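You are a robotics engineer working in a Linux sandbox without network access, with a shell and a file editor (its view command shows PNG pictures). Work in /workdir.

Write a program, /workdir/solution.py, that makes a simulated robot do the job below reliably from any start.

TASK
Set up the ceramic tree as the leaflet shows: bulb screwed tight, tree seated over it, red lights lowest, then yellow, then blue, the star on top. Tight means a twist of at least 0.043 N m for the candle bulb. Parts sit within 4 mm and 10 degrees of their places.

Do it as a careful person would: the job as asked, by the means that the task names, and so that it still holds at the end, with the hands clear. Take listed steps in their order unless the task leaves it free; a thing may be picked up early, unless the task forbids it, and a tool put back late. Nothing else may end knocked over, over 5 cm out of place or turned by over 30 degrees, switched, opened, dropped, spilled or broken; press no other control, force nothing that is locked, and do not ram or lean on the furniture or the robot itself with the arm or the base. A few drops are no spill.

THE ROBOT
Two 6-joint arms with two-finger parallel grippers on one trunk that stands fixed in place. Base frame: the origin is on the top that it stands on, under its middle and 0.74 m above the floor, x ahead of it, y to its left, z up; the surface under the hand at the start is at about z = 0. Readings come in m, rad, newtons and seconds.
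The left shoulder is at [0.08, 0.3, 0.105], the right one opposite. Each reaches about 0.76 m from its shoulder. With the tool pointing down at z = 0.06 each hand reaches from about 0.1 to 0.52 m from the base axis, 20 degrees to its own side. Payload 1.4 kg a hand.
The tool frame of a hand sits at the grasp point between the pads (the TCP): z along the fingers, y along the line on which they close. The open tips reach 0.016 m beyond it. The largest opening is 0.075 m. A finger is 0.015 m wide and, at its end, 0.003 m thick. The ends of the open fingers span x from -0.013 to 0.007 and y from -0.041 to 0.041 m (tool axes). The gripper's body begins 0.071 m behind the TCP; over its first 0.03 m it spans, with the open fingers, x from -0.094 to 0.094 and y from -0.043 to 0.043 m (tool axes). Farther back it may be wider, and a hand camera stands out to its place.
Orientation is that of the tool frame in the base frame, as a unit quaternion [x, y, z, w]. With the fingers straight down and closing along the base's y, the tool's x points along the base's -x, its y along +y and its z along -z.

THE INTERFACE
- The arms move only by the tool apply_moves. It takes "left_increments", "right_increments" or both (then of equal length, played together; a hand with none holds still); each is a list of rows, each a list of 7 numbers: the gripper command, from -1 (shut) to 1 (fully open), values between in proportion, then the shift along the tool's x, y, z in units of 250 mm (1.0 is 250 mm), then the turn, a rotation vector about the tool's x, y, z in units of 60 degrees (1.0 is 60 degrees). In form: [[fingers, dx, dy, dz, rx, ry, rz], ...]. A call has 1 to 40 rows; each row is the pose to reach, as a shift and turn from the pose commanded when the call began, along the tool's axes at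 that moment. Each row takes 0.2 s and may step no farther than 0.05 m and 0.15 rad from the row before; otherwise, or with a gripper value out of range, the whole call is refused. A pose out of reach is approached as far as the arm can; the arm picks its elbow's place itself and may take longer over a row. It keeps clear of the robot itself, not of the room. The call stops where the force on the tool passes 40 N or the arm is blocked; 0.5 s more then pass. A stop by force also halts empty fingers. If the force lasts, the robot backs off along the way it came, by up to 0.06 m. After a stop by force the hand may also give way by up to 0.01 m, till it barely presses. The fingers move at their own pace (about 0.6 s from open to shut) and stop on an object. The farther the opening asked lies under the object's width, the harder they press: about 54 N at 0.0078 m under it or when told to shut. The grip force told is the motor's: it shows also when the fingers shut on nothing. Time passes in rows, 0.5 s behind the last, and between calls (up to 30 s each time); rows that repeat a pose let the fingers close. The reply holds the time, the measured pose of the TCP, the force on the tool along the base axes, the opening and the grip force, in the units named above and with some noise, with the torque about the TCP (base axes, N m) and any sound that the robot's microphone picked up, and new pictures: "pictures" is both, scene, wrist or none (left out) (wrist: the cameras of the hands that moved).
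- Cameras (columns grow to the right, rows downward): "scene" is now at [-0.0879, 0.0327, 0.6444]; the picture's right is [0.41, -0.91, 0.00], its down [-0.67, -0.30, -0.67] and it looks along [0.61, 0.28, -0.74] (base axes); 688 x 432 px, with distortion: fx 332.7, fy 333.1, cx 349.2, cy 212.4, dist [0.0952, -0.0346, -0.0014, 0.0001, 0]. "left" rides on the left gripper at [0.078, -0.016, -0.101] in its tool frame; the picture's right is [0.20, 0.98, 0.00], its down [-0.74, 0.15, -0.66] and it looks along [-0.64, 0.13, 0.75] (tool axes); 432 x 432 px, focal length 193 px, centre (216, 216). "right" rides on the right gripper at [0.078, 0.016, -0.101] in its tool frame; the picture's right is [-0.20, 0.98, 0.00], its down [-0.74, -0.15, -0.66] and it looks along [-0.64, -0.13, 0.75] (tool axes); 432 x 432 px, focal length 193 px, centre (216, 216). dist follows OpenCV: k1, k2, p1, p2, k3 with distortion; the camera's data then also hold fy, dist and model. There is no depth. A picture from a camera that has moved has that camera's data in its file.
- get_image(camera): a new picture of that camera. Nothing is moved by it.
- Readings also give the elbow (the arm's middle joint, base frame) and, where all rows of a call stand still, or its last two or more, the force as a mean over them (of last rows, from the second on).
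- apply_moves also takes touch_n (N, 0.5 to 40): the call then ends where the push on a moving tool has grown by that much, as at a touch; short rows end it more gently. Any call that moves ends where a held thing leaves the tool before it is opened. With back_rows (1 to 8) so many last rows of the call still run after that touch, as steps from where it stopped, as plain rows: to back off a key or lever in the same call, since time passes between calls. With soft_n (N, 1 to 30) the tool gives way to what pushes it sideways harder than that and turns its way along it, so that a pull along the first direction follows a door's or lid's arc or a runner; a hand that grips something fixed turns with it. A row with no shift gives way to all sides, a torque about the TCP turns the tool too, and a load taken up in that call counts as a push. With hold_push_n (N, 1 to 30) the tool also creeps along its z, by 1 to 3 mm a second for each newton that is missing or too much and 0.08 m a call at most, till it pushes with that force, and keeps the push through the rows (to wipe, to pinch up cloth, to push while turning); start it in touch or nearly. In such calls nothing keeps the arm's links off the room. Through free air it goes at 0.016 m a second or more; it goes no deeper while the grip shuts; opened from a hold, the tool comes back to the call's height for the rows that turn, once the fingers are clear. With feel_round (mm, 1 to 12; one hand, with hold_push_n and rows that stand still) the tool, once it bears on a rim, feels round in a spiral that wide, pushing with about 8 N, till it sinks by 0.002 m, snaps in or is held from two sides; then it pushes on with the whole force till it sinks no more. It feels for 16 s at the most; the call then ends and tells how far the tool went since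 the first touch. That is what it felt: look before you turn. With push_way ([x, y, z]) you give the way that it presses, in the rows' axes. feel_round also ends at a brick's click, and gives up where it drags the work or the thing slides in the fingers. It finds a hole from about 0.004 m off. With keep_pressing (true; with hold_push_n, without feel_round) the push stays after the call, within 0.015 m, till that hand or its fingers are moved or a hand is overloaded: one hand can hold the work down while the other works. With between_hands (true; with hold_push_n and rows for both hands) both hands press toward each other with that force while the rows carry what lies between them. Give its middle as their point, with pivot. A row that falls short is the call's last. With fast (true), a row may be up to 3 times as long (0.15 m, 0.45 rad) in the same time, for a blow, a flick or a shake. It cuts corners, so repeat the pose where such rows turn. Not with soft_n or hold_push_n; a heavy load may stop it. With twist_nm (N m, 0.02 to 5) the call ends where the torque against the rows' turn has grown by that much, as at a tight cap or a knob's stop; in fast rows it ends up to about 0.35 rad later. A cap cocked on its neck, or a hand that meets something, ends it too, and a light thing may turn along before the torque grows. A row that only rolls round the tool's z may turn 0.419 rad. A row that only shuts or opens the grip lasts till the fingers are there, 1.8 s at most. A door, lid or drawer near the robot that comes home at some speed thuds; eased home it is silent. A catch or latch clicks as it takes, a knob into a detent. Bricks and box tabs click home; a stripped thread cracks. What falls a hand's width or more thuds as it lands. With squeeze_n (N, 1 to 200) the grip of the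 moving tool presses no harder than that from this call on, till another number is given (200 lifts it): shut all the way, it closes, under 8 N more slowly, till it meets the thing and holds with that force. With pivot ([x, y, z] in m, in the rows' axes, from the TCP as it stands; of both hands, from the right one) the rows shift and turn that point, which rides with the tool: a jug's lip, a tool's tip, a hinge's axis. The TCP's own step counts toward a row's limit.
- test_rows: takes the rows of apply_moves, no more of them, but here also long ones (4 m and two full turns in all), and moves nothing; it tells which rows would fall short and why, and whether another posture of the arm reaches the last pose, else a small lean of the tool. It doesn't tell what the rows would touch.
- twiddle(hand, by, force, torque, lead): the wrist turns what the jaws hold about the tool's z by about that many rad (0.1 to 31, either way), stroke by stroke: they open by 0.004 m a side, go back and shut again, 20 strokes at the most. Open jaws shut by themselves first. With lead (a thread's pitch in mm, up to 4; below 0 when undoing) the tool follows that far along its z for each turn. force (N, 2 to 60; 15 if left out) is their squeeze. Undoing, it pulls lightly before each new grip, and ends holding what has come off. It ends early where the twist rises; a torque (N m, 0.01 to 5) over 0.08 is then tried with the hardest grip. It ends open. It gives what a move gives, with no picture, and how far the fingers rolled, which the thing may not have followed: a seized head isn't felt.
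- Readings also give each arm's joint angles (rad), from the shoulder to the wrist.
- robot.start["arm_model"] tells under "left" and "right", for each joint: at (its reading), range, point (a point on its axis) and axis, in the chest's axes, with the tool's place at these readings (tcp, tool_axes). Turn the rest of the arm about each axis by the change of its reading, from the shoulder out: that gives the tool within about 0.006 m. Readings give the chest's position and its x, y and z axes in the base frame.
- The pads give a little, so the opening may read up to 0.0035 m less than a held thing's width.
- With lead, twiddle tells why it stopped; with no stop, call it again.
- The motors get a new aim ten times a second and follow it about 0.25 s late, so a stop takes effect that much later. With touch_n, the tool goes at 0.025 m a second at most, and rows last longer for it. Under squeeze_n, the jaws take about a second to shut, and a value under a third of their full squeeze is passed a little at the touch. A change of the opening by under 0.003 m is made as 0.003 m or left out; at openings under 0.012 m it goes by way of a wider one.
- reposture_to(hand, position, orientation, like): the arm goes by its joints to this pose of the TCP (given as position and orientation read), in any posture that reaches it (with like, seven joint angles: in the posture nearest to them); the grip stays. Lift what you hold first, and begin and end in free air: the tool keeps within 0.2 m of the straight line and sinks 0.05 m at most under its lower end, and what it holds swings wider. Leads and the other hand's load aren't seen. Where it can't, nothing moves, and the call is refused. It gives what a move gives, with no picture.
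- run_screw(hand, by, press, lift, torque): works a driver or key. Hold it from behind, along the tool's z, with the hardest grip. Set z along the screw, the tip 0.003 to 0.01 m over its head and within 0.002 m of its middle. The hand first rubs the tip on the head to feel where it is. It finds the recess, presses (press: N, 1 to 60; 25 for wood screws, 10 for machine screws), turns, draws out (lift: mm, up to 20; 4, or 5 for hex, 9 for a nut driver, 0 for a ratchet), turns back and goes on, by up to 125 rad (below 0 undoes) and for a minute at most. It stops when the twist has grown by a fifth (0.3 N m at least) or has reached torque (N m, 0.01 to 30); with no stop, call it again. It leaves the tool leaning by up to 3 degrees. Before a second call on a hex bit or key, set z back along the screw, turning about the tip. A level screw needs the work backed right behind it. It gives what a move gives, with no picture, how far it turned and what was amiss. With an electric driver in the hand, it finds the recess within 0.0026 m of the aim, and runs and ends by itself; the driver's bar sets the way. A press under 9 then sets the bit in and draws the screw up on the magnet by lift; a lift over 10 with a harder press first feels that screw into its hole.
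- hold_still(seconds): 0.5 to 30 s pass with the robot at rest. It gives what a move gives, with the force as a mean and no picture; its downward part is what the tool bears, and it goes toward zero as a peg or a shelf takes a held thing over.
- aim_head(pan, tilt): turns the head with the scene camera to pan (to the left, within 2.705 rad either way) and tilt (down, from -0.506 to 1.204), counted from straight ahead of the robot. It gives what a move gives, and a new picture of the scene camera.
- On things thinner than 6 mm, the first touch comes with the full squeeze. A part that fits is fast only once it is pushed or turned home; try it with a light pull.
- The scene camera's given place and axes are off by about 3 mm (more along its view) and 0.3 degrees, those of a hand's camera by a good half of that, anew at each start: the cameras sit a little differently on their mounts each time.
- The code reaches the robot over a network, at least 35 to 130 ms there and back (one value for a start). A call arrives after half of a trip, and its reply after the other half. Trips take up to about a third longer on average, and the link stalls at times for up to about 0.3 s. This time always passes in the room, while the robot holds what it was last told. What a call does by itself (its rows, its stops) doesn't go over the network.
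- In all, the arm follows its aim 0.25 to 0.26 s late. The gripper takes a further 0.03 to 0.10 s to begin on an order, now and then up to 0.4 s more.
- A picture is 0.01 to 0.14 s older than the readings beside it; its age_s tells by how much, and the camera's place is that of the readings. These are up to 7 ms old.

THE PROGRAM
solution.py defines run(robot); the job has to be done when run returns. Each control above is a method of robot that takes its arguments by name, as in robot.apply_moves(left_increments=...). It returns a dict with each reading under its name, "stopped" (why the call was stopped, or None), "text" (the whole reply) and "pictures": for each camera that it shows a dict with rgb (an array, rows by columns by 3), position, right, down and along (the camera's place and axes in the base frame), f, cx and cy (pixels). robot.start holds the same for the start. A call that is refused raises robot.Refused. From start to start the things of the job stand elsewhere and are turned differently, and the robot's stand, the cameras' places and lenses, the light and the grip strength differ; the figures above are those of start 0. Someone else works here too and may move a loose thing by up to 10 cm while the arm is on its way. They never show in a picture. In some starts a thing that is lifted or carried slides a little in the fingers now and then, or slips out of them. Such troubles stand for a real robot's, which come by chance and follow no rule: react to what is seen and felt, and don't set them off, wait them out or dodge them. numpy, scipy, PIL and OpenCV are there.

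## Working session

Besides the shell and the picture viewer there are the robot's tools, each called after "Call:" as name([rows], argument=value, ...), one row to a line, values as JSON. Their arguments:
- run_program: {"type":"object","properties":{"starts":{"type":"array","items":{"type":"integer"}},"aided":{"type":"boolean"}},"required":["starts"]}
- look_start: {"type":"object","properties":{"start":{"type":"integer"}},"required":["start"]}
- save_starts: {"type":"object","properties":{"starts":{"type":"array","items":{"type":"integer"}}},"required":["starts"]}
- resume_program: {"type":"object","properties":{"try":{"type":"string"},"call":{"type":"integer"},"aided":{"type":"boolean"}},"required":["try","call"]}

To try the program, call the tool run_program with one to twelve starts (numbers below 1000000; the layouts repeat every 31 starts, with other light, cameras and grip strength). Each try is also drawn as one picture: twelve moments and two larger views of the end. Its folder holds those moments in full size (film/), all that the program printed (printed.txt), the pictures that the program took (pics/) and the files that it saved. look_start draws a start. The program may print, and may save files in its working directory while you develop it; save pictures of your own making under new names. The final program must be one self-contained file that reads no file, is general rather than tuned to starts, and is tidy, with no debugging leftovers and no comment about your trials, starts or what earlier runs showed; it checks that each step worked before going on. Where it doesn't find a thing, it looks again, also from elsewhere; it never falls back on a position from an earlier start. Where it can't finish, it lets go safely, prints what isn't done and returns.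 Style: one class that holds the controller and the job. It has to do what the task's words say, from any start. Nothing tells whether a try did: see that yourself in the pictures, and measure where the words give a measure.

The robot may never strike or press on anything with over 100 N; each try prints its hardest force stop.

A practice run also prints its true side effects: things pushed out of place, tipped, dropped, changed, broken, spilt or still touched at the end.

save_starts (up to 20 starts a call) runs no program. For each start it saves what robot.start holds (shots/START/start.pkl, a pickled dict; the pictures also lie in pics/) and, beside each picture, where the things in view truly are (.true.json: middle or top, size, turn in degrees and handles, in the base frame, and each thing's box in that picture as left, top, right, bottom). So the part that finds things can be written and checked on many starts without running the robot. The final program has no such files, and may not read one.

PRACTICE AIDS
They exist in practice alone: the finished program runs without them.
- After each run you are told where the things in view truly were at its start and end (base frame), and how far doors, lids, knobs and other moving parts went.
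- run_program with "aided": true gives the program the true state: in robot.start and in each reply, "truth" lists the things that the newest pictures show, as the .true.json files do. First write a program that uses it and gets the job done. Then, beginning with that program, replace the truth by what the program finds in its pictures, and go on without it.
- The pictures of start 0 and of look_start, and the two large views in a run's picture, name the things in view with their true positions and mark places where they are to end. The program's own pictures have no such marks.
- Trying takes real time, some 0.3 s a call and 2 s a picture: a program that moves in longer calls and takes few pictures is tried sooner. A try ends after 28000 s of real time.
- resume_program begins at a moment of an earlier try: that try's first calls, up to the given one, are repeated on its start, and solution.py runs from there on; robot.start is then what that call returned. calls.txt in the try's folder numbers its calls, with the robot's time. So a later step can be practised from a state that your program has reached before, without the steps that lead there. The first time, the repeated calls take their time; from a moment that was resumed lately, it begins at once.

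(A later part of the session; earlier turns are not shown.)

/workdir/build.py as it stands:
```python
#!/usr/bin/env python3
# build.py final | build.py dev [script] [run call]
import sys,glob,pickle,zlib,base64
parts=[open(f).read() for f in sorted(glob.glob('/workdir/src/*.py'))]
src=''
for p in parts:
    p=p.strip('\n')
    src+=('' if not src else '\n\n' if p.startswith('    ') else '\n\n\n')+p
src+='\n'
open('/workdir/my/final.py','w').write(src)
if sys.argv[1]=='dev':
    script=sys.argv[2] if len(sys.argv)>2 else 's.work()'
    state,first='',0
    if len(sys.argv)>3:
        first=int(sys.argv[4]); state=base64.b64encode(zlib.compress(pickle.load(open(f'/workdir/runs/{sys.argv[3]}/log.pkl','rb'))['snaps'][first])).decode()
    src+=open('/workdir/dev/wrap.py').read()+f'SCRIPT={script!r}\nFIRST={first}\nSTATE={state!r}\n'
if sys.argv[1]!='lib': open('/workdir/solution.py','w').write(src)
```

```bash
cd /workdir; cat src/a_geom.py src/c_shapes.py
```

```text
"""Sets up the ceramic tree: bulb, tree, red, yellow and blue lights, star.

The left arm does all the work. The things are found by fitting meshes to the edges in the
pictures; a Kalman filter turns these fits into the places of the things and into the errors of
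the arm's own readings. Lengths are in metres, except for the shapes, which are in millimetres.
"""
import contextlib
import itertools
import math
from types import SimpleNamespace

import cv2
import numpy as np
from scipy.spatial.transform import Rotation

MM = 0.001
DEG = math.pi / 180
UP = np.array([0.0, 0.0, 1.0])


# ---------------------------------------------------------------- poses

def unit(v):
    return np.asarray(v, float) / np.linalg.norm(v)


def rot(v):
    return cv2.Rodrigues(np.array(v, float).reshape(3, 1))[0]


def rotvec(R):
    return Rotation.from_matrix(R).as_rotvec()


def rx(a):
    c, s = math.cos(a), math.sin(a)
    return np.array([[1, 0, 0], [0, c, -s], [0, s, c]])


def ry(a):
    c, s = math.cos(a), math.sin(a)
    return np.array([[c, 0, s], [0, 1, 0], [-s, 0, c]])


def rz(a):
    c, s = math.cos(a), math.sin(a)
    return np.array([[c, -s, 0], [s, c, 0], [0, 0, 1]])


def pose(R=np.eye(3), p=(0, 0, 0)):
    T = np.eye(4)
    T[:3, :3], T[:3, 3] = R, p
    return T


def inv(T):
    return pose(T[:3, :3].T, -T[:3, :3].T @ T[:3, 3])


def apply(T, points):
    return np.asarray(points, float) @ T[:3, :3].T + T[:3, 3]


def shifted(T, shift):
    return pose(T[:3, :3], T[:3, 3] + shift)


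def twist(v):
    """The pose given by a shift v[:3] and a turn v[3:]."""
    return pose(rot(v[3:]), v[:3])


def between(A, B):
    """The shift and turn, in the axes of A, that lead from A to B."""
    D = inv(A) @ B
    return np.r_[D[:3, 3], rotvec(D[:3, :3])]


def adjoint(T):
    """Carries a small shift and turn from the frame T over to the frame in which T is given."""
    R = T[:3, :3]
    return np.block([[R, np.cross(T[:3, 3], R.T).T], [np.zeros((3, 3)), R]])


def upright(T):
    """The pose turned by the least angle that sets its z straight up."""
    axis = np.cross(T[:3, 2], UP)
    return pose(rot(axis * tilt_of(T) / max(np.linalg.norm(axis), 1e-9)) @ T[:3, :3], T[:3, 3])


def wrap(a, period=2 * math.pi):
    return (a + period / 2) % period - period / 2


def heading(a):
    return np.array([math.cos(a), math.sin(a), 0.0])


def bearing(v):
    return math.atan2(v[1], v[0])


def yaw_of(T):
    return bearing(T[:3, 0])


def tilt_of(T):
    return math.acos(np.clip(T[2, 2], -1, 1))


def level_distance(a, b):
    return math.hypot(a[0] - b[0], a[1] - b[1])


def spread(*sigmas):
    """Covariance of a pose from three shifts in mm and three turns in degrees."""
    return np.diag((np.array(sigmas) * np.repeat([MM, DEG], 3)) ** 2)


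# ---------------------------------------------------------------- the left arm

ARM_BASE = np.array([0.06, 0.3, 0.105])
LINKS = np.array([[0.02, 0, 0], [0, 0, 0.264], [0.245, 0, 0.06], [0.074, 0, 0]])
WRIST_TO_TCP = np.array([0.044, 0, 0.1663])
LEVEL_TOOL = ry(math.pi / 2)
JOINT_RANGE = np.array([[-2.583, 3.019], [-1.536, 2.059], [0.3, 3.054],
                        [-1.536, 1.536], [0.035, 3.107], [-2.059, 2.059]])
JOINT_STIFFNESS = np.array([80, 80, 80, 10, 10, 10])
ROW_UNITS = np.repeat([0.25, 60 * DEG], 3)
FULL_OPENING = 0.075


def aim(point, azimuth, pitch):
    """Tool pose with level jaws that points along the azimuth and down by the pitch."""
    return pose(rz(azimuth) @ ry(pitch) @ LEVEL_TOOL, point)


def link_steps(q):
    """The six links, each at its joint, and the tool, each in the frame of the one before."""
    turns = ry(q[1]), ry(q[2] - math.pi / 2), ry(q[3]), rz(q[4] - math.pi / 2)
    return [pose(rz(-q[0]), ARM_BASE), *map(pose, turns, LINKS), pose(rx(-q[5]) @ LEVEL_TOOL),
            pose(p=WRIST_TO_TCP)]


def link_frames(q):
    return list(itertools.accumulate(link_steps(q), np.matmul))


def forward(q):
    return link_frames(q)[-1]


def solve(T, margin=0.0):
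    """Joint angles for a tool pose; None if it is out of reach or within margin of a limit."""
    wrist = T[:3, 3] - T[:3, :3] @ WRIST_TO_TCP - ARM_BASE
    yaw = bearing(wrist)
    R = rz(-yaw) @ T[:3, :3]
    side = math.asin(min(1, max(-1, R[1, 2])))
    pitch = math.atan2(-R[2, 2], R[0, 2])
    roll = rz(-side) @ ry(-pitch) @ R @ LEVEL_TOOL.T
    out = math.hypot(*wrist[:2]) - LINKS[0, 0] - LINKS[3, 0] * math.cos(pitch)
    high = wrist[2] + LINKS[3, 0] * math.sin(pitch)
    upper, fore = LINKS[1, 2], math.hypot(LINKS[2, 0], LINKS[2, 2])
    cosine = (out ** 2 + high ** 2 - upper ** 2 - fore ** 2) / (2 * upper * fore)
    if abs(cosine) >= 1:
        return None
    bend = math.acos(cosine)
    shoulder = math.atan2(out, high) - math.atan2(fore * math.sin(bend), upper + fore * cosine)
    elbow = bend + math.atan2(LINKS[2, 2], LINKS[2, 0])
    q = np.array([-yaw, shoulder, elbow, pitch - shoulder - elbow + math.pi / 2,
                  side + math.pi / 2, -math.atan2(roll[2, 1], roll[1, 1])])
    return q if joint_room(q) >= margin else None


def joint_room(q):
    return min((q - JOINT_RANGE[:, 0]).min(), (JOINT_RANGE[:, 1] - q).min())


def jacobian(q):
    """How the TCP moves with each joint."""
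    frames = np.array(link_frames(q))
    axes = [-frames[0, :3, 2], *frames[1:4, :3, 1], frames[4, :3, 2], -frames[5, :3, 2]]
    return np.cross(axes, frames[6, :3, 3] - frames[:6, :3, 3]).T


def joint_path(corners, pace):
    """Joint angles along straight lines between the corners, about a pace of the tool apart."""
    path = []
    for a, b in zip(corners, corners[1:]):
        tools = [forward(q) for q in np.linspace(a, b, 5)]
        steps = np.array([between(A, B) for A, B in zip(tools, tools[1:])])
        length = 4 * (np.linalg.norm(steps.reshape(4, 2, 3), axis=2) * [1, 0.25]).max()
        path += list(np.linspace(a, b, 2 + int(length / pace))[1:])
    return path


def right_pose(reply):
    """The pose of the right tool, as it is read."""
    return pose(Rotation.from_quat(reply['right_orientation']).as_matrix(), reply['right_position'])


def withdrawn(T, distance):
    """A tool pose drawn up and a little back."""
    return shifted(T, distance * (0.9 * UP - 0.4 * heading(bearing(T[:3, 2]))))


def reach_of(point):
    return level_distance(point, ARM_BASE)


def outward(point):
    """The azimuth in which the arm stretches to reach the point."""
    return bearing(point - ARM_BASE)


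def around(point, pitches, short=0.0, turns=range(-85, 86, 5)):
    """Tool poses that stop just short of a point, at pitches and turns from outward in degrees."""
    return [aim(point - short * heading(azimuth), azimuth, pitch * DEG)
            for pitch in pitches for azimuth in outward(point) + np.array(turns) * DEG]


# Rim radius and height, top radius and height, depth and rise of the notches between the lobes,
# height and lean of the snow patches.
TIERS = ((73.1, 0.3, 38.9, 48, 5.8, -0.1, 7.2, 3.0), (57.7, 44.8, 27.8, 92, 2.4, 1.3, 7.1, 2.4),
         (42.6, 87.8, 12.1, 135, 1.7, 2.0, 6.2, 2.1), (30.1, 125.0, 11.0, 154, 10.0, 15.0, 4.6, 2.6))
NECK_TOP = 186.6
CUP_DEPTH = 9.5
# Distance from the axis, height of a seated light's tip, and angle of the first of the four cups.
CUP_RINGS = {RED: (75, 12, 45), YELLOW: (60, 57, 0), BLUE: (45, 100, 45)}
CUPS = {colour: [pose(p=(heading((first + 90 * i) * DEG) * r + UP * z) * MM) for i in range(4)]
        for colour, (r, z, first) in CUP_RINGS.items()}
STAR_SEAT = pose(p=UP * 0.177)
TREE_SEAT = pose(p=UP * 0.028)
BULB_SEAT = pose(p=UP * 0.042)
BULB_THREAD = 0.006
BOARD_TOP = 16
BOARD_HOLES = {RED: [(-85, -40), (-45, 0), (-5, 40), (35, -40)],
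               YELLOW: [(-85, 40), (-45, -40), (-5, 0), (35, 40)],
               BLUE: [(-85, 0), (-45, 40), (-5, -40), (35, 0)],
               GLASS: [(80, -30)], ORANGE: [(80, 35)]}
STEM = [(0, 0), (1.7, 0), (2.2, 1.4), (2.4, 10)]


def tier_mesh(index):
    radius, z, top_radius, top, notch, rise, patch, lean = TIERS[index]
    steps = np.array([-0.5, -0.177, 0, 0.177])
    a = (np.arange(16)[:, None] + steps + index / 2).ravel() * math.pi / 8
    dip = np.tile(1 - np.cos(steps * math.pi), 16)
    rim, low = radius - notch * dip, z + rise * dip
    colour = np.full((3, 64), GREEN)
    colour[1] = np.tile([GREEN, WHITE, WHITE, GREEN], 16)
    rings = (radius / 2, z + 5), (rim, low), (rim - lean, low + patch), (top_radius, top)
    return loft([np.c_[r * np.cos(a), r * np.sin(a), h + 0 * a] for r, h in rings], colour)


def holed(wall, top, sides):
    """A green post with the hole for a stem in its top."""
    return lathe(wall + [(4.0, top), (2.6, top - 1.2), (2.9, top - 10), (0, top - 10)],
                 [GREEN] * (len(wall) + 1) + [HOLE] * 2, sides)


def tree_mesh():
    cup = holed([(0, -8), (3.1, -8), (7.7, -2.0), (7.6, 7.9), (5.5, CUP_DEPTH)], CUP_DEPTH, 12)
    neck = holed([(11.4, 152), (11.5, NECK_TOP - 1), (10.8, NECK_TOP)], NECK_TOP, 24)
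    return joined([tier_mesh(i) for i in range(4)] + [neck]
                  + [placed(cup, T) for ring in CUPS.values() for T in ring])


def foot_mesh():
    side, rim, top = 20.7, 10.5, 52.5
    dome = lathe([(0, 5), (68.0, 5.7), (64.2, 15), (55.2, 24), (45.0, 28), (0, 28)], WHITE, 40)
    socket = lathe([(rim + 1, 39.05), (rim, 39.15), (rim, top), (6, top), (6, 43), (0, 43)],
                   [WHITE] + [DARK] * 4, 24)
    return joined([dome, block(-side, side, -side, side, 28, 39, WHITE, True), socket])


def board_mesh():
    def hole(radius):
        return lathe([(r, BOARD_TOP + 0.05) for r in (radius + 1.25, radius, 0)], [WOOD, HOLE], 10)

    return joined([block(-105, 105, -60, 60, 0, BOARD_TOP, WOOD, True)]
                  + [placed(hole(6.5 if colour == GLASS else 2.9), pose(p=(x * MM, y * MM, 0)))
                     for colour, holes in BOARD_HOLES.items() for x, y in holes])


def light_mesh(colour):
    return lathe(STEM + [(5.0, 10.0), (5.8, 12), (6.1, 17), (5.8, 22), (4.2, 27), (1.6, 31.9),
                         (0, 33.7)], colour, 12)


def bulb_mesh():
    return lathe([(0, 0), (2.4, 0), (5.3, 2.0), (5.3, 11), (8.1, 12.7), (11.0, 19.9), (11.0, 24),
                  (10.7, 32), (8.1, 42), (2.1, 49.7), (0, 49.7)], [BRASS] * 3 + [GLASS] * 7)


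def star_mesh():
    a = np.arange(10) * math.pi / 5 + math.pi / 2
    corners = np.tile([21.1, 10.2], 5)[:, None] * np.c_[np.cos(a), np.sin(a)]
    plate = loft([np.c_[corners * size, np.full(10, 3.1 * side)]
                  for size, side in ((0.001, -1.12), (1, -1), (1, 1), (0.001, 1.12))], ORANGE)
    stem = lathe(STEM + [(5.7, 9.9), (5.8, 13), (4.7, 20), (1.6, 27)], ORANGE, 12)
    return joined([placed(plate, pose(rx(math.pi / 2), 35.9 * MM * UP)), stem])


def leaflet_mesh():
    """The leaflet's leaning plate with its darkest drawings, and the plate on which it stands."""
    def drawing(corners):
        ring = np.c_[corners, np.full(len(corners), 0.2)]
        return loft([ring, 0.001 * ring + 0.999 * ring.mean(0)], GREEN)

    a = np.arange(16) * math.pi / 8
    plate = joined([block(-210, 210, 0, 303, -3, 0, WHITE),
                    drawing((96, 44) + 31 * np.c_[np.cos(a), np.sin(a)]),
                    drawing([(-129, 21), (-85, 21), (-107, 72)]),
                    drawing([(28, 203), (64, 203), (46, 246)])])
    return joined([placed(plate, pose(rx(60 * DEG), (0, -0.095, 0.003))),
                   block(-210, 210, -94, 96, 0, 3, WHITE)])


def finger_mesh(opening):
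    y = opening / 2 / MM
    rings = np.array([[[back, y + inner, z], [5.8, y + inner, z], [5.8, y + outer, z],
                       [0.6 * back, y + 0.7 * outer + 0.3 * inner, z]]
                      for z, inner, outer, back in ((-49, 3.2, 23.06, -63.1),
                                                    (-11.4, 0.7, 7.45, -29), (15, 0, 2.66, -6.3))])
    rings = np.concatenate([rings, 0.01 * rings[-1:] + 0.99 * rings[-1].mean(0)])
    return joined([loft(rings, DARK), loft(rings[:, ::-1] * [1, -1, 1], DARK)])


def hand_mesh(opening):
    y = opening / 2 / MM
    return joined([finger_mesh(opening), block(-80, 8, y + 3, y + 26, -80, -45, DARK),
                   block(-80, 8, -y - 26, -y - 3, -80, -45, DARK),
                   block(-94, 14, -40, 40, -170, -68, DARK)])


def arm_mesh(q):
    """The links and the hand camera, generously sized, to tell what they hide."""
    frames = link_frames(q)
    return joined([placed(block(-45, 45, -50, 50, -120, 310, DARK), frames[1]),
                   placed(block(-45, 285, -42, 42, 0, 100, DARK), frames[2]),
                   placed(block(-35, 120, -42, 42, -42, 75, DARK), frames[3]),
                   placed(block(0, 95, -32, 5, -135, -85, DARK), frames[6])])


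MESHES = {'tree': tree_mesh(), 'foot': foot_mesh(), 'board': board_mesh(),
          'leaflet': leaflet_mesh(), GLASS: bulb_mesh(), ORANGE: star_mesh(),
          **{colour: light_mesh(colour) for colour in CUPS}}

# What the hand keeps clear of: upright pillars, each as x, y, top and radius.
PILLARS = {
    'tree': [(0, 0, z, r) for z, r in ((10, 73), (20, 65), (30, 57), (54, 58), (64, 52), (96, 44),
                                       (108, 36), (136, 30), (146, 23), (156, 15), (189, 11.5))]
    + [(*(T[:3, 3] / MM + UP * 10.5), 7.6) for ring in CUPS.values() for T in ring],
    'foot': [(0, 0, 17, 68), (0, 0, 29, 56), (0, 0, 40, 28), (0, 0, 54, 10.6)],
    'board': [(x, y, BOARD_TOP, 38) for x in (-78, -26, 26, 78) for y in (-31, 31)],
    GLASS: [(0, 0, 42, 11), (0, 0, 51, 6)],
    ORANGE: [(x, 0, 58 if x == 0 else 45, 4) for x in (-17, -9, 0, 9, 17)],
    **{colour: [(0, 0, 34, 5.9)] for colour in CUPS}}


def hand_balls(opening):
    """Balls (x, y, z, radius) in the tool's frame that fill the hand and its line of sight."""
    balls = []
    for z in (13.5, 8, 2, -5, -13, -22, -33, -46, -62):
        r = np.interp(z, (-49, -11.4, 15), (12, 3.7, 1.4))
        back = np.interp(z, (-71, -11.4, 15), (-85, -29, -6.3))
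        balls += [(x, side * (opening / 2 / MM + r), z, r)
                  for x in np.linspace(back + r, 7 - r, 5) for side in (-1, 1)]
    balls += [(x, y, -86, 17) for x in (-80, -54, -28, -2) for y in (-27, 0, 27)]
    balls += [(-44, 0, z, 36) for z in (-125, -166)]
    balls += [(25, -10, -118, 16), (52, -14, -115, 16), (82, -16, -108, 18)]
    balls += list(np.outer(np.linspace(0.15, 0.85, 12), (78, -16, -101, 0)))
    return np.array(balls) * MM


def distances(points, obstacles):
    """How far each point is from the nearest of the obstacles: pillars, and the leaflet's wedge."""
    pillars, leaflet = obstacles
    x, y, z = np.split(apply(inv(leaflet), points), 3, -1)
    slope = np.maximum.reduce([0.5 * z - 0.866 * (y + 0.096), np.abs(y) - 0.096, z - 0.265])
    side = np.linalg.norm(points[..., None, :2] - pillars[:, :2], axis=-1) - pillars[:, 3]
    side = np.concatenate([side, np.abs(x) - 0.21], -1)
    above = np.concatenate([points[..., 2:] - pillars[:, 2], slope], -1)
    return np.where((side > 0) & (above > 0), np.hypot(side, above), np.maximum(side, above)).min(-1)


def clearance(balls, obstacles):
    """The least distance from the balls to the obstacles and the table."""
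    return (np.minimum(distances(balls[:, :3], obstacles), balls[:, 2]) - balls[:, 3]).min()


def moved(T, balls):
    """Balls or pillars as they lie with their frame at the pose T."""
    return np.c_[apply(T, balls[:, :3]), balls[:, 3]]
```

```bash
cd /workdir; cat src/b_mesh.py src/d_vision.py
```

```text
# ---------------------------------------------------------------- shapes

OTHER, GREEN, WHITE, DARK, RED, YELLOW, BLUE, ORANGE, WOOD, BRASS, HOLE, GLASS = range(12)


def loft(rings, colour, creases=False):
    """Mesh through rings of points that run anticlockwise, from the bottom up."""
    rings = np.asarray(rings, float)
    n, m = rings.shape[:2]
    a = np.arange((n - 1) * m).reshape(n - 1, m)
    b = np.roll(a, -1, 1)
    lower, upper = a, a + a.size
    faces = np.vstack([np.dstack([a, b, b + m]), np.dstack([a, b + m, a + m])]).reshape(-1, 3)
    edges = np.vstack([np.dstack([a, a + m, upper, np.roll(lower, 1, 1)]),
                       np.dstack([a[1:], b[1:], lower[1:], upper[:-1]])]).reshape(-1, 4)
    points = rings.reshape(-1, 3) * MM
    corner = points[faces]
    normal = np.cross(corner[:, 1] - corner[:, 0], corner[:, 2] - corner[:, 0])
    normal /= np.linalg.norm(normal, axis=1, keepdims=True) + 1e-30
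    sharp = (normal[edges[:, 2]] * normal[edges[:, 3]]).sum(1) < 0.5
    return SimpleNamespace(points=points, faces=faces, edges=edges, crease=sharp & creases,
                           colour=np.tile(np.broadcast_to(colour, a.shape).ravel(), 2))


def lathe(profile, colour, sides=16):
    """Mesh of revolution from (radius, height) pairs."""
    a = np.arange(sides) * 2 * math.pi / sides
    grow = 2 / (1 + math.cos(math.pi / sides))
    return loft([np.c_[max(r, 0.01) * grow * np.c_[np.cos(a), np.sin(a)], np.full(sides, z)]
                 for r, z in profile], np.reshape(colour, (-1, 1)))


def box_ring(x0, x1, y0, y1, z):
    return [[x0, y0, z], [x1, y0, z], [x1, y1, z], [x0, y1, z]]


def block(x0, x1, y0, y1, z0, z1, colour, creases=False):
    x, y = (x0 + x1) / 2, (y0 + y1) / 2
    middle, side = (x, x + 0.01, y, y + 0.01), (x0, x1, y0, y1)
    return loft([box_ring(*middle, z0), box_ring(*side, z0), box_ring(*side, z1),
                 box_ring(*middle, z1)], colour, creases)


def placed(mesh, T):
    return SimpleNamespace(**{**vars(mesh), 'points': apply(T, mesh.points)})


def joined(meshes):
    first_point = np.cumsum([0] + [len(m.points) for m in meshes])
    first_face = np.cumsum([0] + [len(m.faces) for m in meshes])
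    return SimpleNamespace(
        points=np.vstack([m.points for m in meshes]),
        faces=np.vstack([m.faces + p for m, p in zip(meshes, first_point)]),
        edges=np.vstack([m.edges + [p, p, f, f]
                         for m, p, f in zip(meshes, first_point, first_face)]),
        crease=np.concatenate([m.crease for m in meshes]),
        colour=np.concatenate([m.colour for m in meshes]))


# ---------------------------------------------------------------- pictures

def step(x, width):
    return 0.5 + 0.5 * np.tanh(x / width)


def balanced(rgb):
    """A picture, brightened if it is dark, with its palest parts made a warm white."""
    pixels = rgb[rgb.max(2) < 250] + 1.0
    pale = pixels[pixels.min(1) >= np.percentile(pixels.min(1), 85)]
    gains = ((1.065, 1, 0.935) / np.median(pale / pale[:, 1:2], 0)).clip(0.7, 1.4)
    return (rgb * gains * max(1, 155 / (np.percentile(rgb[..., 1], 90) + 1))).astype(np.float32)


def make_view(picture):
    """A picture without cast or distortion, and how well each pixel suits each colour."""
    rgb, f = balanced(np.asarray(picture['rgb'])), picture['f']
    centre = np.array([picture['cx'], picture['cy']]) - 0.5
    if picture.get('dist') is not None:
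        lens = np.array([[f, 0, centre[0]], [0, picture['fy'], centre[1]], [0, 0, 1]])
        pinhole = np.array([[f, 0, centre[0]], [0, f, centre[1]], [0, 0, 1]])
        maps = cv2.initUndistortRectifyMap(lens, np.array(picture['dist'], float), None, pinhole,
                                           rgb.shape[1::-1], cv2.CV_32FC1)
        rgb = np.maximum(cv2.remap(rgb, *maps, cv2.INTER_CUBIC), 0)
    log = np.log(rgb + 8)
    reddish, bluish, light = log[..., 0] - log[..., 1], log[..., 2] - log[..., 1], log.mean(2)
    suits = np.zeros(rgb.shape[:2] + (12,), np.float32)
    suits[..., GREEN] = step(-0.02 - reddish, 0.12) * step(0.02 - bluish, 0.08)
    suits[..., WHITE] = step(log[..., 2] - 4.5, 0.5) * step(0.24 - reddish, 0.12) \
        * step(reddish + 0.18, 0.15) * step(bluish + 0.36, 0.12)
    suits[..., DARK] = step(4.4 - light, 0.5) * step(0.36 - reddish, 0.12) \
        * step(reddish + 0.1, 0.1)
    suits[..., RED] = step(reddish + 0.5 * bluish - 0.52, 0.18)
    suits[..., YELLOW] = step(-0.65 - bluish, 0.3) * step(0.47 - reddish, 0.12)
    suits[..., BLUE] = step(bluish - 0.5 * reddish - 0.25, 0.25) * step(bluish, 0.1)
    suits[..., ORANGE] = step(-0.62 - bluish, 0.25) * step(reddish - 0.4, 0.12)
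    suits[..., WOOD] = step(0.13 - reddish - 0.42 * bluish, 0.08) * step(-0.2 - bluish, 0.06) \
        * step(reddish - 0.08, 0.06)
    suits[..., BRASS] = step(-0.6 - bluish, 0.25) * step(0.6 - reddish, 0.12)
    suits[..., HOLE] = step(3.5 - log[..., 1], 0.6)
    suits[..., GLASS] = step(light - 4.3, 0.4) * step(0.2 - reddish, 0.08) \
        * step(bluish + 0.4, 0.12)
    axes = np.array([picture['right'], picture['down'], picture['along']]).T
    return SimpleNamespace(rgb=rgb, suits=suits, f=f, centre=centre,
                           told=pose(Rotation.from_matrix(axes).as_matrix(), picture['position']))


def project(view, points):
    return points[..., :2] / np.maximum(points[..., 2:], 1e-4) * view.f + view.centre


def sample(image, uv):
    uv = uv.astype(np.float32)
    return cv2.remap(image, uv[..., 0], uv[..., 1], cv2.INTER_CUBIC,
                     borderMode=cv2.BORDER_REPLICATE)


def facing(points, faces):
    a, b, c = points[faces[:, 0]], points[faces[:, 1]], points[faces[:, 2]]
    normal = np.cross(b - a, c - a)
    return normal, (normal * a).sum(1)


def render(view, mesh):
    """Depth and colour of each pixel for a mesh given in the camera's frame."""
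    height, width = view.rgb.shape[:2]
    normal, offset = facing(mesh.points, mesh.faces)
    drawn = np.flatnonzero((offset < -1e-14) & (mesh.points[mesh.faces, 2].max(1) > 0.01))
    corner = mesh.points[mesh.faces[drawn]]
    rows = project(view, corner)[..., 1]
    behind = corner[..., 2].min(1) < 1e-3
    top = np.where(behind, 0, np.ceil(rows.min(1)).clip(0, height)).astype(int)
    bottom = np.where(behind, height, np.ceil(rows.max(1)).clip(0, height)).astype(int)
    face, row = runs(top, bottom)
    y = (row - view.centre[1]) / view.f
    wall = np.cross(np.roll(corner, -1, 1), corner)[face]
    slope = np.where(np.abs(wall[..., 0]) < 1e-15, 1e-15, wall[..., 0])
    cut = -(wall[..., 1] * y[:, None] + wall[..., 2]) / slope * view.f + view.centre[0]
    left = np.ceil(np.where(slope > 0, cut, 0).max(1).clip(0, width)).astype(int)
    right = np.ceil(np.where(slope < 0, cut, width).min(1).clip(0, width)).astype(int)
    span, column = runs(left, right)
    face = drawn[face[span]]
    x = (column - view.centre[0]) / view.f
    depth = offset[face] / (normal[face, 0] * x + normal[face, 1] * y[span] + normal[face, 2])
    nearest = np.full(height * width, 16 * 10 ** 6)
    np.minimum.at(nearest, row[span] * width + column,
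                  (depth.clip(0, 9) * 1e5).astype(int) * 16 + mesh.colour[face])
    nearest = nearest.reshape(height, width)
    return (nearest // 16 * 1e-5).astype(np.float32), nearest % 16


def runs(first, last):
    """For ranges first[i]..last[i]: the index i and the value of each of their members."""
    count = np.maximum(last - first, 0)
    index = np.repeat(np.arange(len(count)), count)
    return index, np.arange(count.sum()) - (np.cumsum(count) - count - first)[index]


def outline(view, mesh, T, cover):
    """Points on the visible edges of a mesh at pose T, with the colours on both sides.

    cover holds the depth of whatever else stands in the picture.
    """
    mesh = placed(mesh, T)
    depth, colour = render(view, mesh)
    front = facing(mesh.points, mesh.faces)[1] < 0
    a, b, one, two = mesh.edges.T
    drawn = (front[one] != front[two]) | (front[one] & (mesh.crease
                                                        | (mesh.colour[one] != mesh.colour[two])))
    edge = np.flatnonzero(drawn)
    start, way = mesh.points[a[edge]], mesh.points[b[edge]] - mesh.points[a[edge]]
    middle = start + way / 2
    length = np.linalg.norm(np.cross(way, middle), axis=1) / (middle ** 2).sum(1) * view.f
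    total = np.r_[0, np.cumsum(length)]
    along = np.arange(0.5, total[-1], 1.5)
    index = np.searchsorted(total, along) - 1
    part = (along - total[index]) / length[index]
    points = start[index] + way[index] * part[:, None]
    uv = project(view, points)
    tangent = project(view, points + way[index] * 1e-3) - uv
    normal = tangent[:, ::-1] * [1, -1] / (np.linalg.norm(tangent, axis=1, keepdims=True) + 1e-12)
    size = np.array(depth.shape[::-1])

    def at(image, offset):
        column, row = np.rint(uv + offset * normal).clip(0, size - 1).astype(int).T
        return image[row, column]

    before, after = at(colour, -1.2), at(colour, 1.2)
    seen = ((uv > 3) & (uv < size - 4)).all(1) & (points[:, 2] > 0.02)
    seen &= np.maximum(at(depth, -1.2), at(depth, 1.2)) > points[:, 2] - 0.001
    seen &= (before != after) | mesh.crease[edge[index]]
    if cover is not None:
        seen &= at(cover, 0) > points[:, 2]
    return SimpleNamespace(points=apply(inv(T), points[seen]), uv=uv[seen], normal=normal[seen],
                           before=before[seen], after=after[seen],
                           edge=edge[index][seen], part=part[seen])


def find_edges(view, line, reach):
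    """For each outline point: the edge in the picture along its normal, and the trust in it."""
    offsets = np.arange(-2 * reach - 5, 2 * reach + 6) / 2
    uv = line.uv[:, None] + offsets[:, None] * line.normal[:, None]
    rgb = sample(view.rgb, uv)
    contrast = np.linalg.norm(rgb[:, 5:-3] - rgb[:, 3:-5], axis=2)
    size = np.array(view.rgb.shape[1::-1])
    column, row = np.moveaxis(np.rint(uv).clip(0, size - 1).astype(int), 2, 0)
    suits = view.suits[row, column, line.before[:, None]] \
        - view.suits[row, column, line.after[:, None]]
    change = np.maximum(suits[:, :-8], suits[:, 2:-6]) - np.minimum(suits[:, 8:], suits[:, 6:-2])
    plain = (line.before == line.after) | (line.before == GLASS) | (line.after == GLASS)
    change = 2 * change.clip(0.3 * plain[:, None], 0.5)
    inner, offsets = contrast[:, 1:-1], offsets[5:-5]
    peak = (inner >= contrast[:, :-2]) & (inner > contrast[:, 2:])
    trust = peak * change[:, 1:-1] * np.minimum(inner / 12, 1)
    best = np.argmax(trust * np.sqrt(inner) * np.exp(-0.5 * (offsets / reach) ** 2), 1)
    each = np.arange(len(best))
    left, middle, right = (contrast[each, best + i] for i in range(3))
    fine = (0.25 * (right - left) / np.maximum(2 * middle - left - right, 1e-6)).clip(-0.3, 0.3)
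    return line.uv + (offsets[best] + fine)[:, None] * line.normal, trust[each, best]


def edge_slopes(view, T, points, normal):
    """How far outline points move along their normals with a shift and turn of the thing."""
    seen = apply(T, points)
    pull = np.c_[normal, -(normal * seen[:, :2]).sum(1) / seen[:, 2]] * view.f / seen[:, 2:]
    pull = pull @ T[:3, :3]
    return np.c_[pull, np.cross(points, pull)]


def fit(view, mesh, expected, doubt, cover=None, start=None, reaches=(6, 3, 2)):
    """Fits a mesh to the picture's edges, from its expected pose in the camera's frame.

    Gives the pose, its covariance, the number of outline points, the share of them that was found
    and how unlikely the pose was beforehand; None if the mesh is out of sight.
    """
    prior = np.linalg.inv(doubt)
    T = expected if start is None else start
    for reach in reaches:
        line = outline(view, mesh, T, cover)
        if len(line.uv) < 12:
            return None
        found, trust = find_edges(view, line, reach)
        for scale in np.geomspace(reach, max(reach / 5, 0.5), 5):
            miss = ((found - project(view, apply(T, line.points))) * line.normal).sum(1)
            weight = trust / (1 + (miss / scale) ** 2) / max(1, len(miss) / 100) / 0.6 ** 2
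            slopes = edge_slopes(view, T, line.points, line.normal)
            information = slopes.T @ (slopes * weight[:, None]) + prior
            pull = slopes.T @ (weight * miss) - prior @ between(expected, T)
            T = T @ twist(np.linalg.solve(information, pull))
    share = np.mean(np.minimum(2 * trust, 1) * np.exp(-0.5 * (miss / 0.8) ** 2))
    change = between(expected, T)
    return SimpleNamespace(pose=T, doubt=np.linalg.inv(information), count=len(miss), share=share,
                           surprise=math.sqrt(change @ prior @ change))


def fit_error(view, T, small):
    """Covariance of what a fit at the pose T may be off beyond its edges' scatter."""
    ray = T[:3, :3].T @ T[:3, 3]
    across = unit(np.cross(ray, UP))
    error = spread(0, 0, 0, 0.2, 0.2, 0.2)
    error[:3, :3] = np.eye(3) * (ray @ ray) * (0.2 / view.f) ** 2
    error[:3, :3] += np.outer(ray, ray) * (0.02 if small else 0.006) ** 2
    error[3:, 3:] += np.outer(across, across) * small * (4 * DEG) ** 2
    return error


def slide(view, mesh, T, doubt, cover):
    """Slides the outline over the picture as far as the doubt allows: the best score and pose."""
    line = outline(view, mesh, T, cover)
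    if len(line.uv) < 12:
        return -1, T
    slopes = edge_slopes(view, T, np.tile(line.points.mean(0), (2, 1)), np.eye(2))
    scatter = slopes @ doubt @ slopes.T + np.eye(2)
    wide, high = np.minimum(1.5 * np.sqrt(np.diag(scatter)), 30).astype(int)
    shifts = 2 * np.mgrid[-wide:wide + 1, -high:high + 1].reshape(2, -1).T
    some = np.linspace(0, len(line.uv) - 1, min(len(line.uv), 200)).astype(int)
    score = -0.004 * (shifts @ np.linalg.inv(scatter) * shifts).sum(1)
    for side in (-1, 1):
        uv = np.rint(line.uv + 2 * side * line.normal)[some].astype(int) + shifts[:, None]
        column, row = np.moveaxis(uv.clip(0, np.array(view.rgb.shape[1::-1]) - 1), 2, 0)
        score += side / 2 * (view.suits[row, column, line.after[some]]
                             - view.suits[row, column, line.before[some]]).mean(1)
    shift = shifts[score.argmax()]
    return score.max(), T @ twist(doubt @ slopes.T @ np.linalg.solve(scatter, shift))


def match(view, mesh, expected, doubt, cover):
    """The best fit of a mesh within the doubt about its pose; None if it is out of sight."""
    count = int(min(2.5 * math.sqrt(doubt[5, 5]), math.pi / 4 + 0.01) / (7.5 * DEG))
    fits = [fit(view, mesh, expected, doubt, cover, reaches=(2, 2))]
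    for turn in np.arange(-count, count + 1) * 7.5 * DEG:
        start = slide(view, mesh, expected @ pose(rz(turn)), doubt, cover)[1]
        fits.append(fit(view, mesh, expected, doubt, cover, start))
    return max(filter(None, fits), key=lambda f: f.share - 0.002 * f.surprise ** 2, default=None)


def search(view, camera, marks, yaws, count):
    """The likeliest poses on the table of a thing with coloured marks (x, y, z, radius, colour)."""
    cell, low = 3 * MM, np.array([0.05, -0.42])
    places = low + cell * np.moveaxis(np.mgrid[:320, :300], 0, 2)
    layers = {}
    for z, radius, colour in {tuple(mark[2:]) for mark in marks}:
        seen = apply(inv(camera), np.dstack([places, np.full(places.shape[:2], z * MM)]))
        uv = project(view, seen).astype(np.float32)
        flat = cv2.remap(view.suits[..., colour].copy(), uv[..., 0], uv[..., 1], cv2.INTER_LINEAR)
        near, far = (cv2.GaussianBlur(flat, None, size * radius * MM / cell) for size in (0.5, 1.6))
        layers[z, radius, colour] = near - far
    scores = np.zeros((len(yaws),) + places.shape[:2], np.float32)
    for score, yaw in zip(scores, yaws):
        for mark in marks:
            shift = np.rint(rz(yaw)[:2, :2] @ mark[:2] * MM / cell).astype(int)
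            score += np.roll(layers[tuple(mark[2:])], -shift, (0, 1))
    found = []
    for _ in range(count):
        k, i, j = np.unravel_index(scores.argmax(), scores.shape)
        found.append(pose(rz(yaws[k]), (*places[i, j], 0)))
        scores[max(k - 3, 0):k + 4, max(i - 8, 0):i + 9, max(j - 8, 0):j + 9] = -1
    return found
```

```bash
cd /workdir; ls runs | tail -30; ls runs/026_*; ls shots/19 shots/19/pics; cat dev/wrap.py; cat dev/all.py; cat dev/fn.sh; cat ed.py
```

```text
023_start35
023_start36
023_start37
023_start44
023_start47
023_start50
023_start51
023_start57
025_start102
025_start103
025_start109
025_start111
025_start38
025_start39
025_start45
025_start57
025_start75
026_start50
027_start196
027_start199
027_start201
027_start207
027_start208
027_start209
027_start210
027_start211
027_start213
027_start214
027_start215
027_start216
calls.txt
film
film.png
log.pkl
pics
printed.txt
solution.py
trace.txt
shots/19:
pics
start.pkl

shots/19/pics:
000_left.json
000_left.png
000_left.true.json
000_right.json
000_right.png
000_right.true.json
000_scene.json
000_scene.png
000_scene.true.json


# ================= development wrapper =================
import pickle, traceback, base64, zlib, time
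TRUE_NAME={'foot':'tree foot','tree':'glazed tree','bulb':'candle bulb','star':'tree star','board':'peg light board','leaflet':'tree leaflet'}
class Dev(TreeJob):
    def __init__(s,robot):
        s._log=[]; s._n=0; s._lines=[]; s._snaps={}; s._pics=0; s._sights=[]; s._brief=[]
        super().__init__(robot)
    def note(s,*a,brief=False):
        line='%d '%s._n+' '.join(str(x) for x in a); s._lines.append(line)
        if brief: s._brief.append(line)
    def state(s): return pickle.dumps({k:v for k,v in vars(s).items() if k[0]!='_' and k not in('robot','reply')})
    def call(s,control,**k):
        s._n+=1
        super().call(control,**k)
        r={a:b for a,b in s.reply.items() if not a.startswith(('right','chest')) and a not in('pictures','text')}
        extra=[l for l in s.reply['text'].split('\n') if l and not l.startswith(('left','right','chest','head','time','truth','stops so'))]
        if extra and control!='get_image' and control!='aim_head': s.note('TEXT',extra,brief=True)
        r['pictures']={c:{**p,'rgb':cv2.imencode('.jpg',np.ascontiguousarray(p['rgb'][...,::-1]),[cv2.IMWRITE_JPEG_QUALITY,96,cv2.IMWRITE_JPEG_SAMPLING_FACTOR,cv2.IMWRITE_JPEG_SAMPLING_FACTOR_444])[1]} for c,p in s.reply.get('pictures',{}).items()}
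        s._pics+=len(r['pictures'])
        r['q']=s.q
        if r['pictures']:
            d=pickle.loads(s.state()); d['doubt']=d['doubt'].astype(np.float32); r['state']=zlib.compress(pickle.dumps(d),1)
        s._log.append((control,{a:b for a,b in k.items() if a!='left_increments'},r))
    def follow(s,path,free=True):
        q0=s.q; out=super().follow(path,free); s._log[-1][2].update(goal=path[-1],command=s.command,free=free)
        s.note('  move',len(path),'by',np.round((forward(path[-1])-forward(q0))[:3,3]*1000,1),'err',np.round((forward(path[-1])-forward(s.q))[:3,3]*1000,1),'bias',np.round(s.bias*1000).astype(int),'' if free else s.reply['left_torque']); return out
    def true(s,name):
        T=s.place(name); m=MESHES[KIND[name]].points; c=apply(T,[0,0,{'tree':0.0936,'foot':0.027,'board':0.008,'bulb':0.0247,'star':0.029,'leaflet':0.133}.get(name,0.0165)])
        ts=[t for t in s.reply.get('truth',[]) if t['name']==TRUE_NAME.get(name,'peg light')]
        if not ts: return None
        t=min(ts,key=lambda t:np.linalg.norm(t['centre']-c))
        return np.round((c-t['centre'])*1000,1),round(wrap(yaw_of(T)/DEG-t['yaw'],90)),round(tilt_of(T)/DEG,1),t['tilt']
    def short(s):
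        s._short=1; s.work()
    def screw_bulb(s):
        if not hasattr(s,'_short'): return TreeJob.screw_bulb(s)
        s.let_go(0.036); s.back_off(0.06); s.seats['bulb']=BULB_SEAT
    def advance(s):
        super().advance()
        if hasattr(s,'_short') and len(s.seats)>2: s.finished=True
    def shows(s,view,name):
        mask = render(view, s.mesh([name], view.camera))[0] + 5 * MM < s.cover(view, [name])
        s.note(' shows',view.camera,name,mask.sum(),'%.2f'%(view.suits[mask, KIND[name]].sum()/max(1,mask.sum()))); return super().shows(view,name)
    def finish(s):
        s._skip=1; s.work()
    def survey(s):
        if not vars(s).pop('_skip',0): TreeJob.survey(s)
    def sight(s,view,name,slack=0):
        f=super().sight(view,name,slack)
        if not f: s.note(' sight',view.camera,name,'none')
        elif not f.good: s.note(' sight',view.camera,name,'BAD sh %.2f n %d sur %.1f'%(f.share,f.count,f.surprise),'slack'*bool(np.any(slack)),np.round(f.change/np.repeat([MM,DEG],3),1))
        return f
    def believe(s,f):
        super().believe(f)
        if hasattr(f,'share'): s.note(' saw',f.name,'sh %.2f n %d sur %.1f'%(f.share,f.count,f.surprise),'SLACK'*bool(np.any(f.slack)),np.round(f.change/np.repeat([MM,DEG],3),1),'at',np.round(s.spot(f.name)*1000,1),'err',*(s.true(f.name) or ()))
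def traced(name):
    g=getattr(Dev,name)
    def f(s,*a,**k):
        if name in STEPS: s._snaps.setdefault(s._n,s.state())
        s.note('>',name,*[x for x in a if isinstance(x,(str,int))],'t=%.0f'%s.reply['time'])
        try: return g(s,*a,**k)
        except RuntimeError as e:
            if not hasattr(e,'told'): e.told=1; s.note('SETBACK',name,e); print(s._n,name,end=' ')
            raise
    setattr(Dev,name,f)
STEPS=[n for n in 'fetch_foot fetch_tree set_bulb screw_bulb seat_tree set_light turn_tree set_star recover wind_up retrieve inspect clear_leaflet return_leaflet push_tree'.split() if hasattr(TreeJob,n)]
for _n in STEPS+[n for n in 'survey close_in shut let_go drag pick insert travel put_back'.split() if hasattr(TreeJob,n)]: traced(_n)
def run(robot):
    np.set_printoptions(precision=2,suppress=True,linewidth=200)
    s=Dev(robot); t0=time.process_time()
    try:
        if STATE: vars(s).update(pickle.loads(zlib.decompress(base64.b64decode(STATE)))); s._n=FIRST; s.read(robot.start)
        else: s.find_camera()
        exec(SCRIPT,{**globals(),"s":s})
    except Exception: s.note(traceback.format_exc()[-700:],brief=True)
    pickle.dump(dict(log=s._log,snaps=s._snaps,first=FIRST),open('log.pkl','wb')); open('trace.txt','w').write('\n'.join(s._lines)+'\n')
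    print('\n'.join(l[:300 if i<len(s._brief)-1 else 800] for i,l in enumerate(s._brief))[-1200:]); print('calls',s._n,'pics',s._pics,'cpu %.0f'%(time.process_time()-t0))
import sys,pickle,json,os,glob,time,zlib,subprocess
exec(open('/workdir/dev/shape.py').read())
subprocess.run(['/workdir/build.py','lib'])
exec(compile(open('/workdir/my/final.py').read(),'/workdir/my/final.py','exec'))
def shot(s):
    r=pickle.load(open(f'/workdir/shots/{s}/start.pkl','rb')); t=json.load(open(f'/workdir/shots/{s}/pics/000_scene.true.json'))
    r['truth']=[v for v in t.values() if isinstance(v,list) and v and isinstance(v[0],dict)][0]; return r
_logs={}
def runlog(run):
    if run not in _logs: _logs[run]=pickle.load(open(glob.glob(f'/workdir/runs/{run}')[0]+'/log.pkl','rb'))
    return _logs[run]
def reply(run,n):
    L=runlog(run); r={'right_orientation':[0,1,0,0],'right_position':[0.3,-0.3,0.1],**L['log'][n-1-L['first']][2]}
    r['pictures']={c:{**p,'rgb':cv2.imdecode(p['rgb'],1)[...,::-1].copy()} for c,p in r['pictures'].items()}; return r
def moment(run,n):
    """job and view as they were when picture n came"""
    while not reply(run,n)['pictures']: n+=1
    r=reply(run,n); j=TreeJob(SimpleNamespace(start=r)); vars(j).update(pickle.loads(zlib.decompress(r['state']))); j.doubt=j.doubt.astype(float)
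    return j,j.picture(list(r['pictures'])[0])
trc () 
{ 
    awk -v a=$2 -v b=$3 '$1>=a && $1<=b' runs/$1/trace.txt | sed 's/ \+/ /g; s/bias.*//' | cut -c1-150
}
def sub(f,old,new,n=1):
    f='/workdir/'+(f if '/' in f else 'src/'+f); s=open(f).read()
    assert s.count(old)==n,(f,s.count(old),old[:60])
    open(f,'w').write(s.replace(old,new))
def method(f,name,new):
    """replace a def (at any indent) by new text; '' deletes"""
    import re
    f='/workdir/'+(f if '/' in f else 'src/'+f); s=open(f).read()
    m=re.search(r'^( *)def '+name+r'\(',s,re.M); ind=len(m.group(1))
    e=re.search(r'\n\n+(?= {0,%d}[^ \n])|\n*\Z'%ind,s[m.end():])
    a,b=m.start(),m.end()+e.start()
    s=s[:a]+new.strip('\n')+s[b:] if new else s[:a]+s[m.end()+e.end():]
    open(f,'w').write(s)
```

Call:
look_start(start=19)

```text
time: 0.0
left_position: [0.3058, 0.2972, 0.1268]
left_orientation: [0.0, 1.0, -0.001, -0.009]
left_contact_force: [-0.1, -0.3, 0.4]
left_torque: [-0.04, 0.01, 0.01]
left_grip_width: 0.0751
left_finger_force: 0.0
left_joint angles: [0.009, 0.082, 0.0, 1.737, 1.34, 1.569, 0.009]
left_elbow: [0.1021, 0.3001, 0.368]
right_position: [0.3977, -0.2968, 0.1204]
right_orientation: [0.0, 1.0, 0.002, -0.015]
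right_contact_force: [-0.6, 0.0, -0.5]
right_torque: [0.01, -0.01, 0.01]
right_grip_width: 0.0751
right_finger_force: 0.0
right_joint angles: [0.007, 0.461, 0.0, 1.281, 1.431, 1.567, 0.007]
right_elbow: [0.1972, -0.2989, 0.3421]
chest position: [0.0, 0.0002, 0.105]
chest axes: [[1.0, 0.0, 0.0], [0.0, 1.0, 0.0], [0.0, 0.0, 1.0]]
head pan, tilt: [-0.286, 0.892]
pictures: runs/028_start19/pics/000_scene.png, runs/028_start19/pics/000_right.png, runs/028_start19/pics/000_left.png
```

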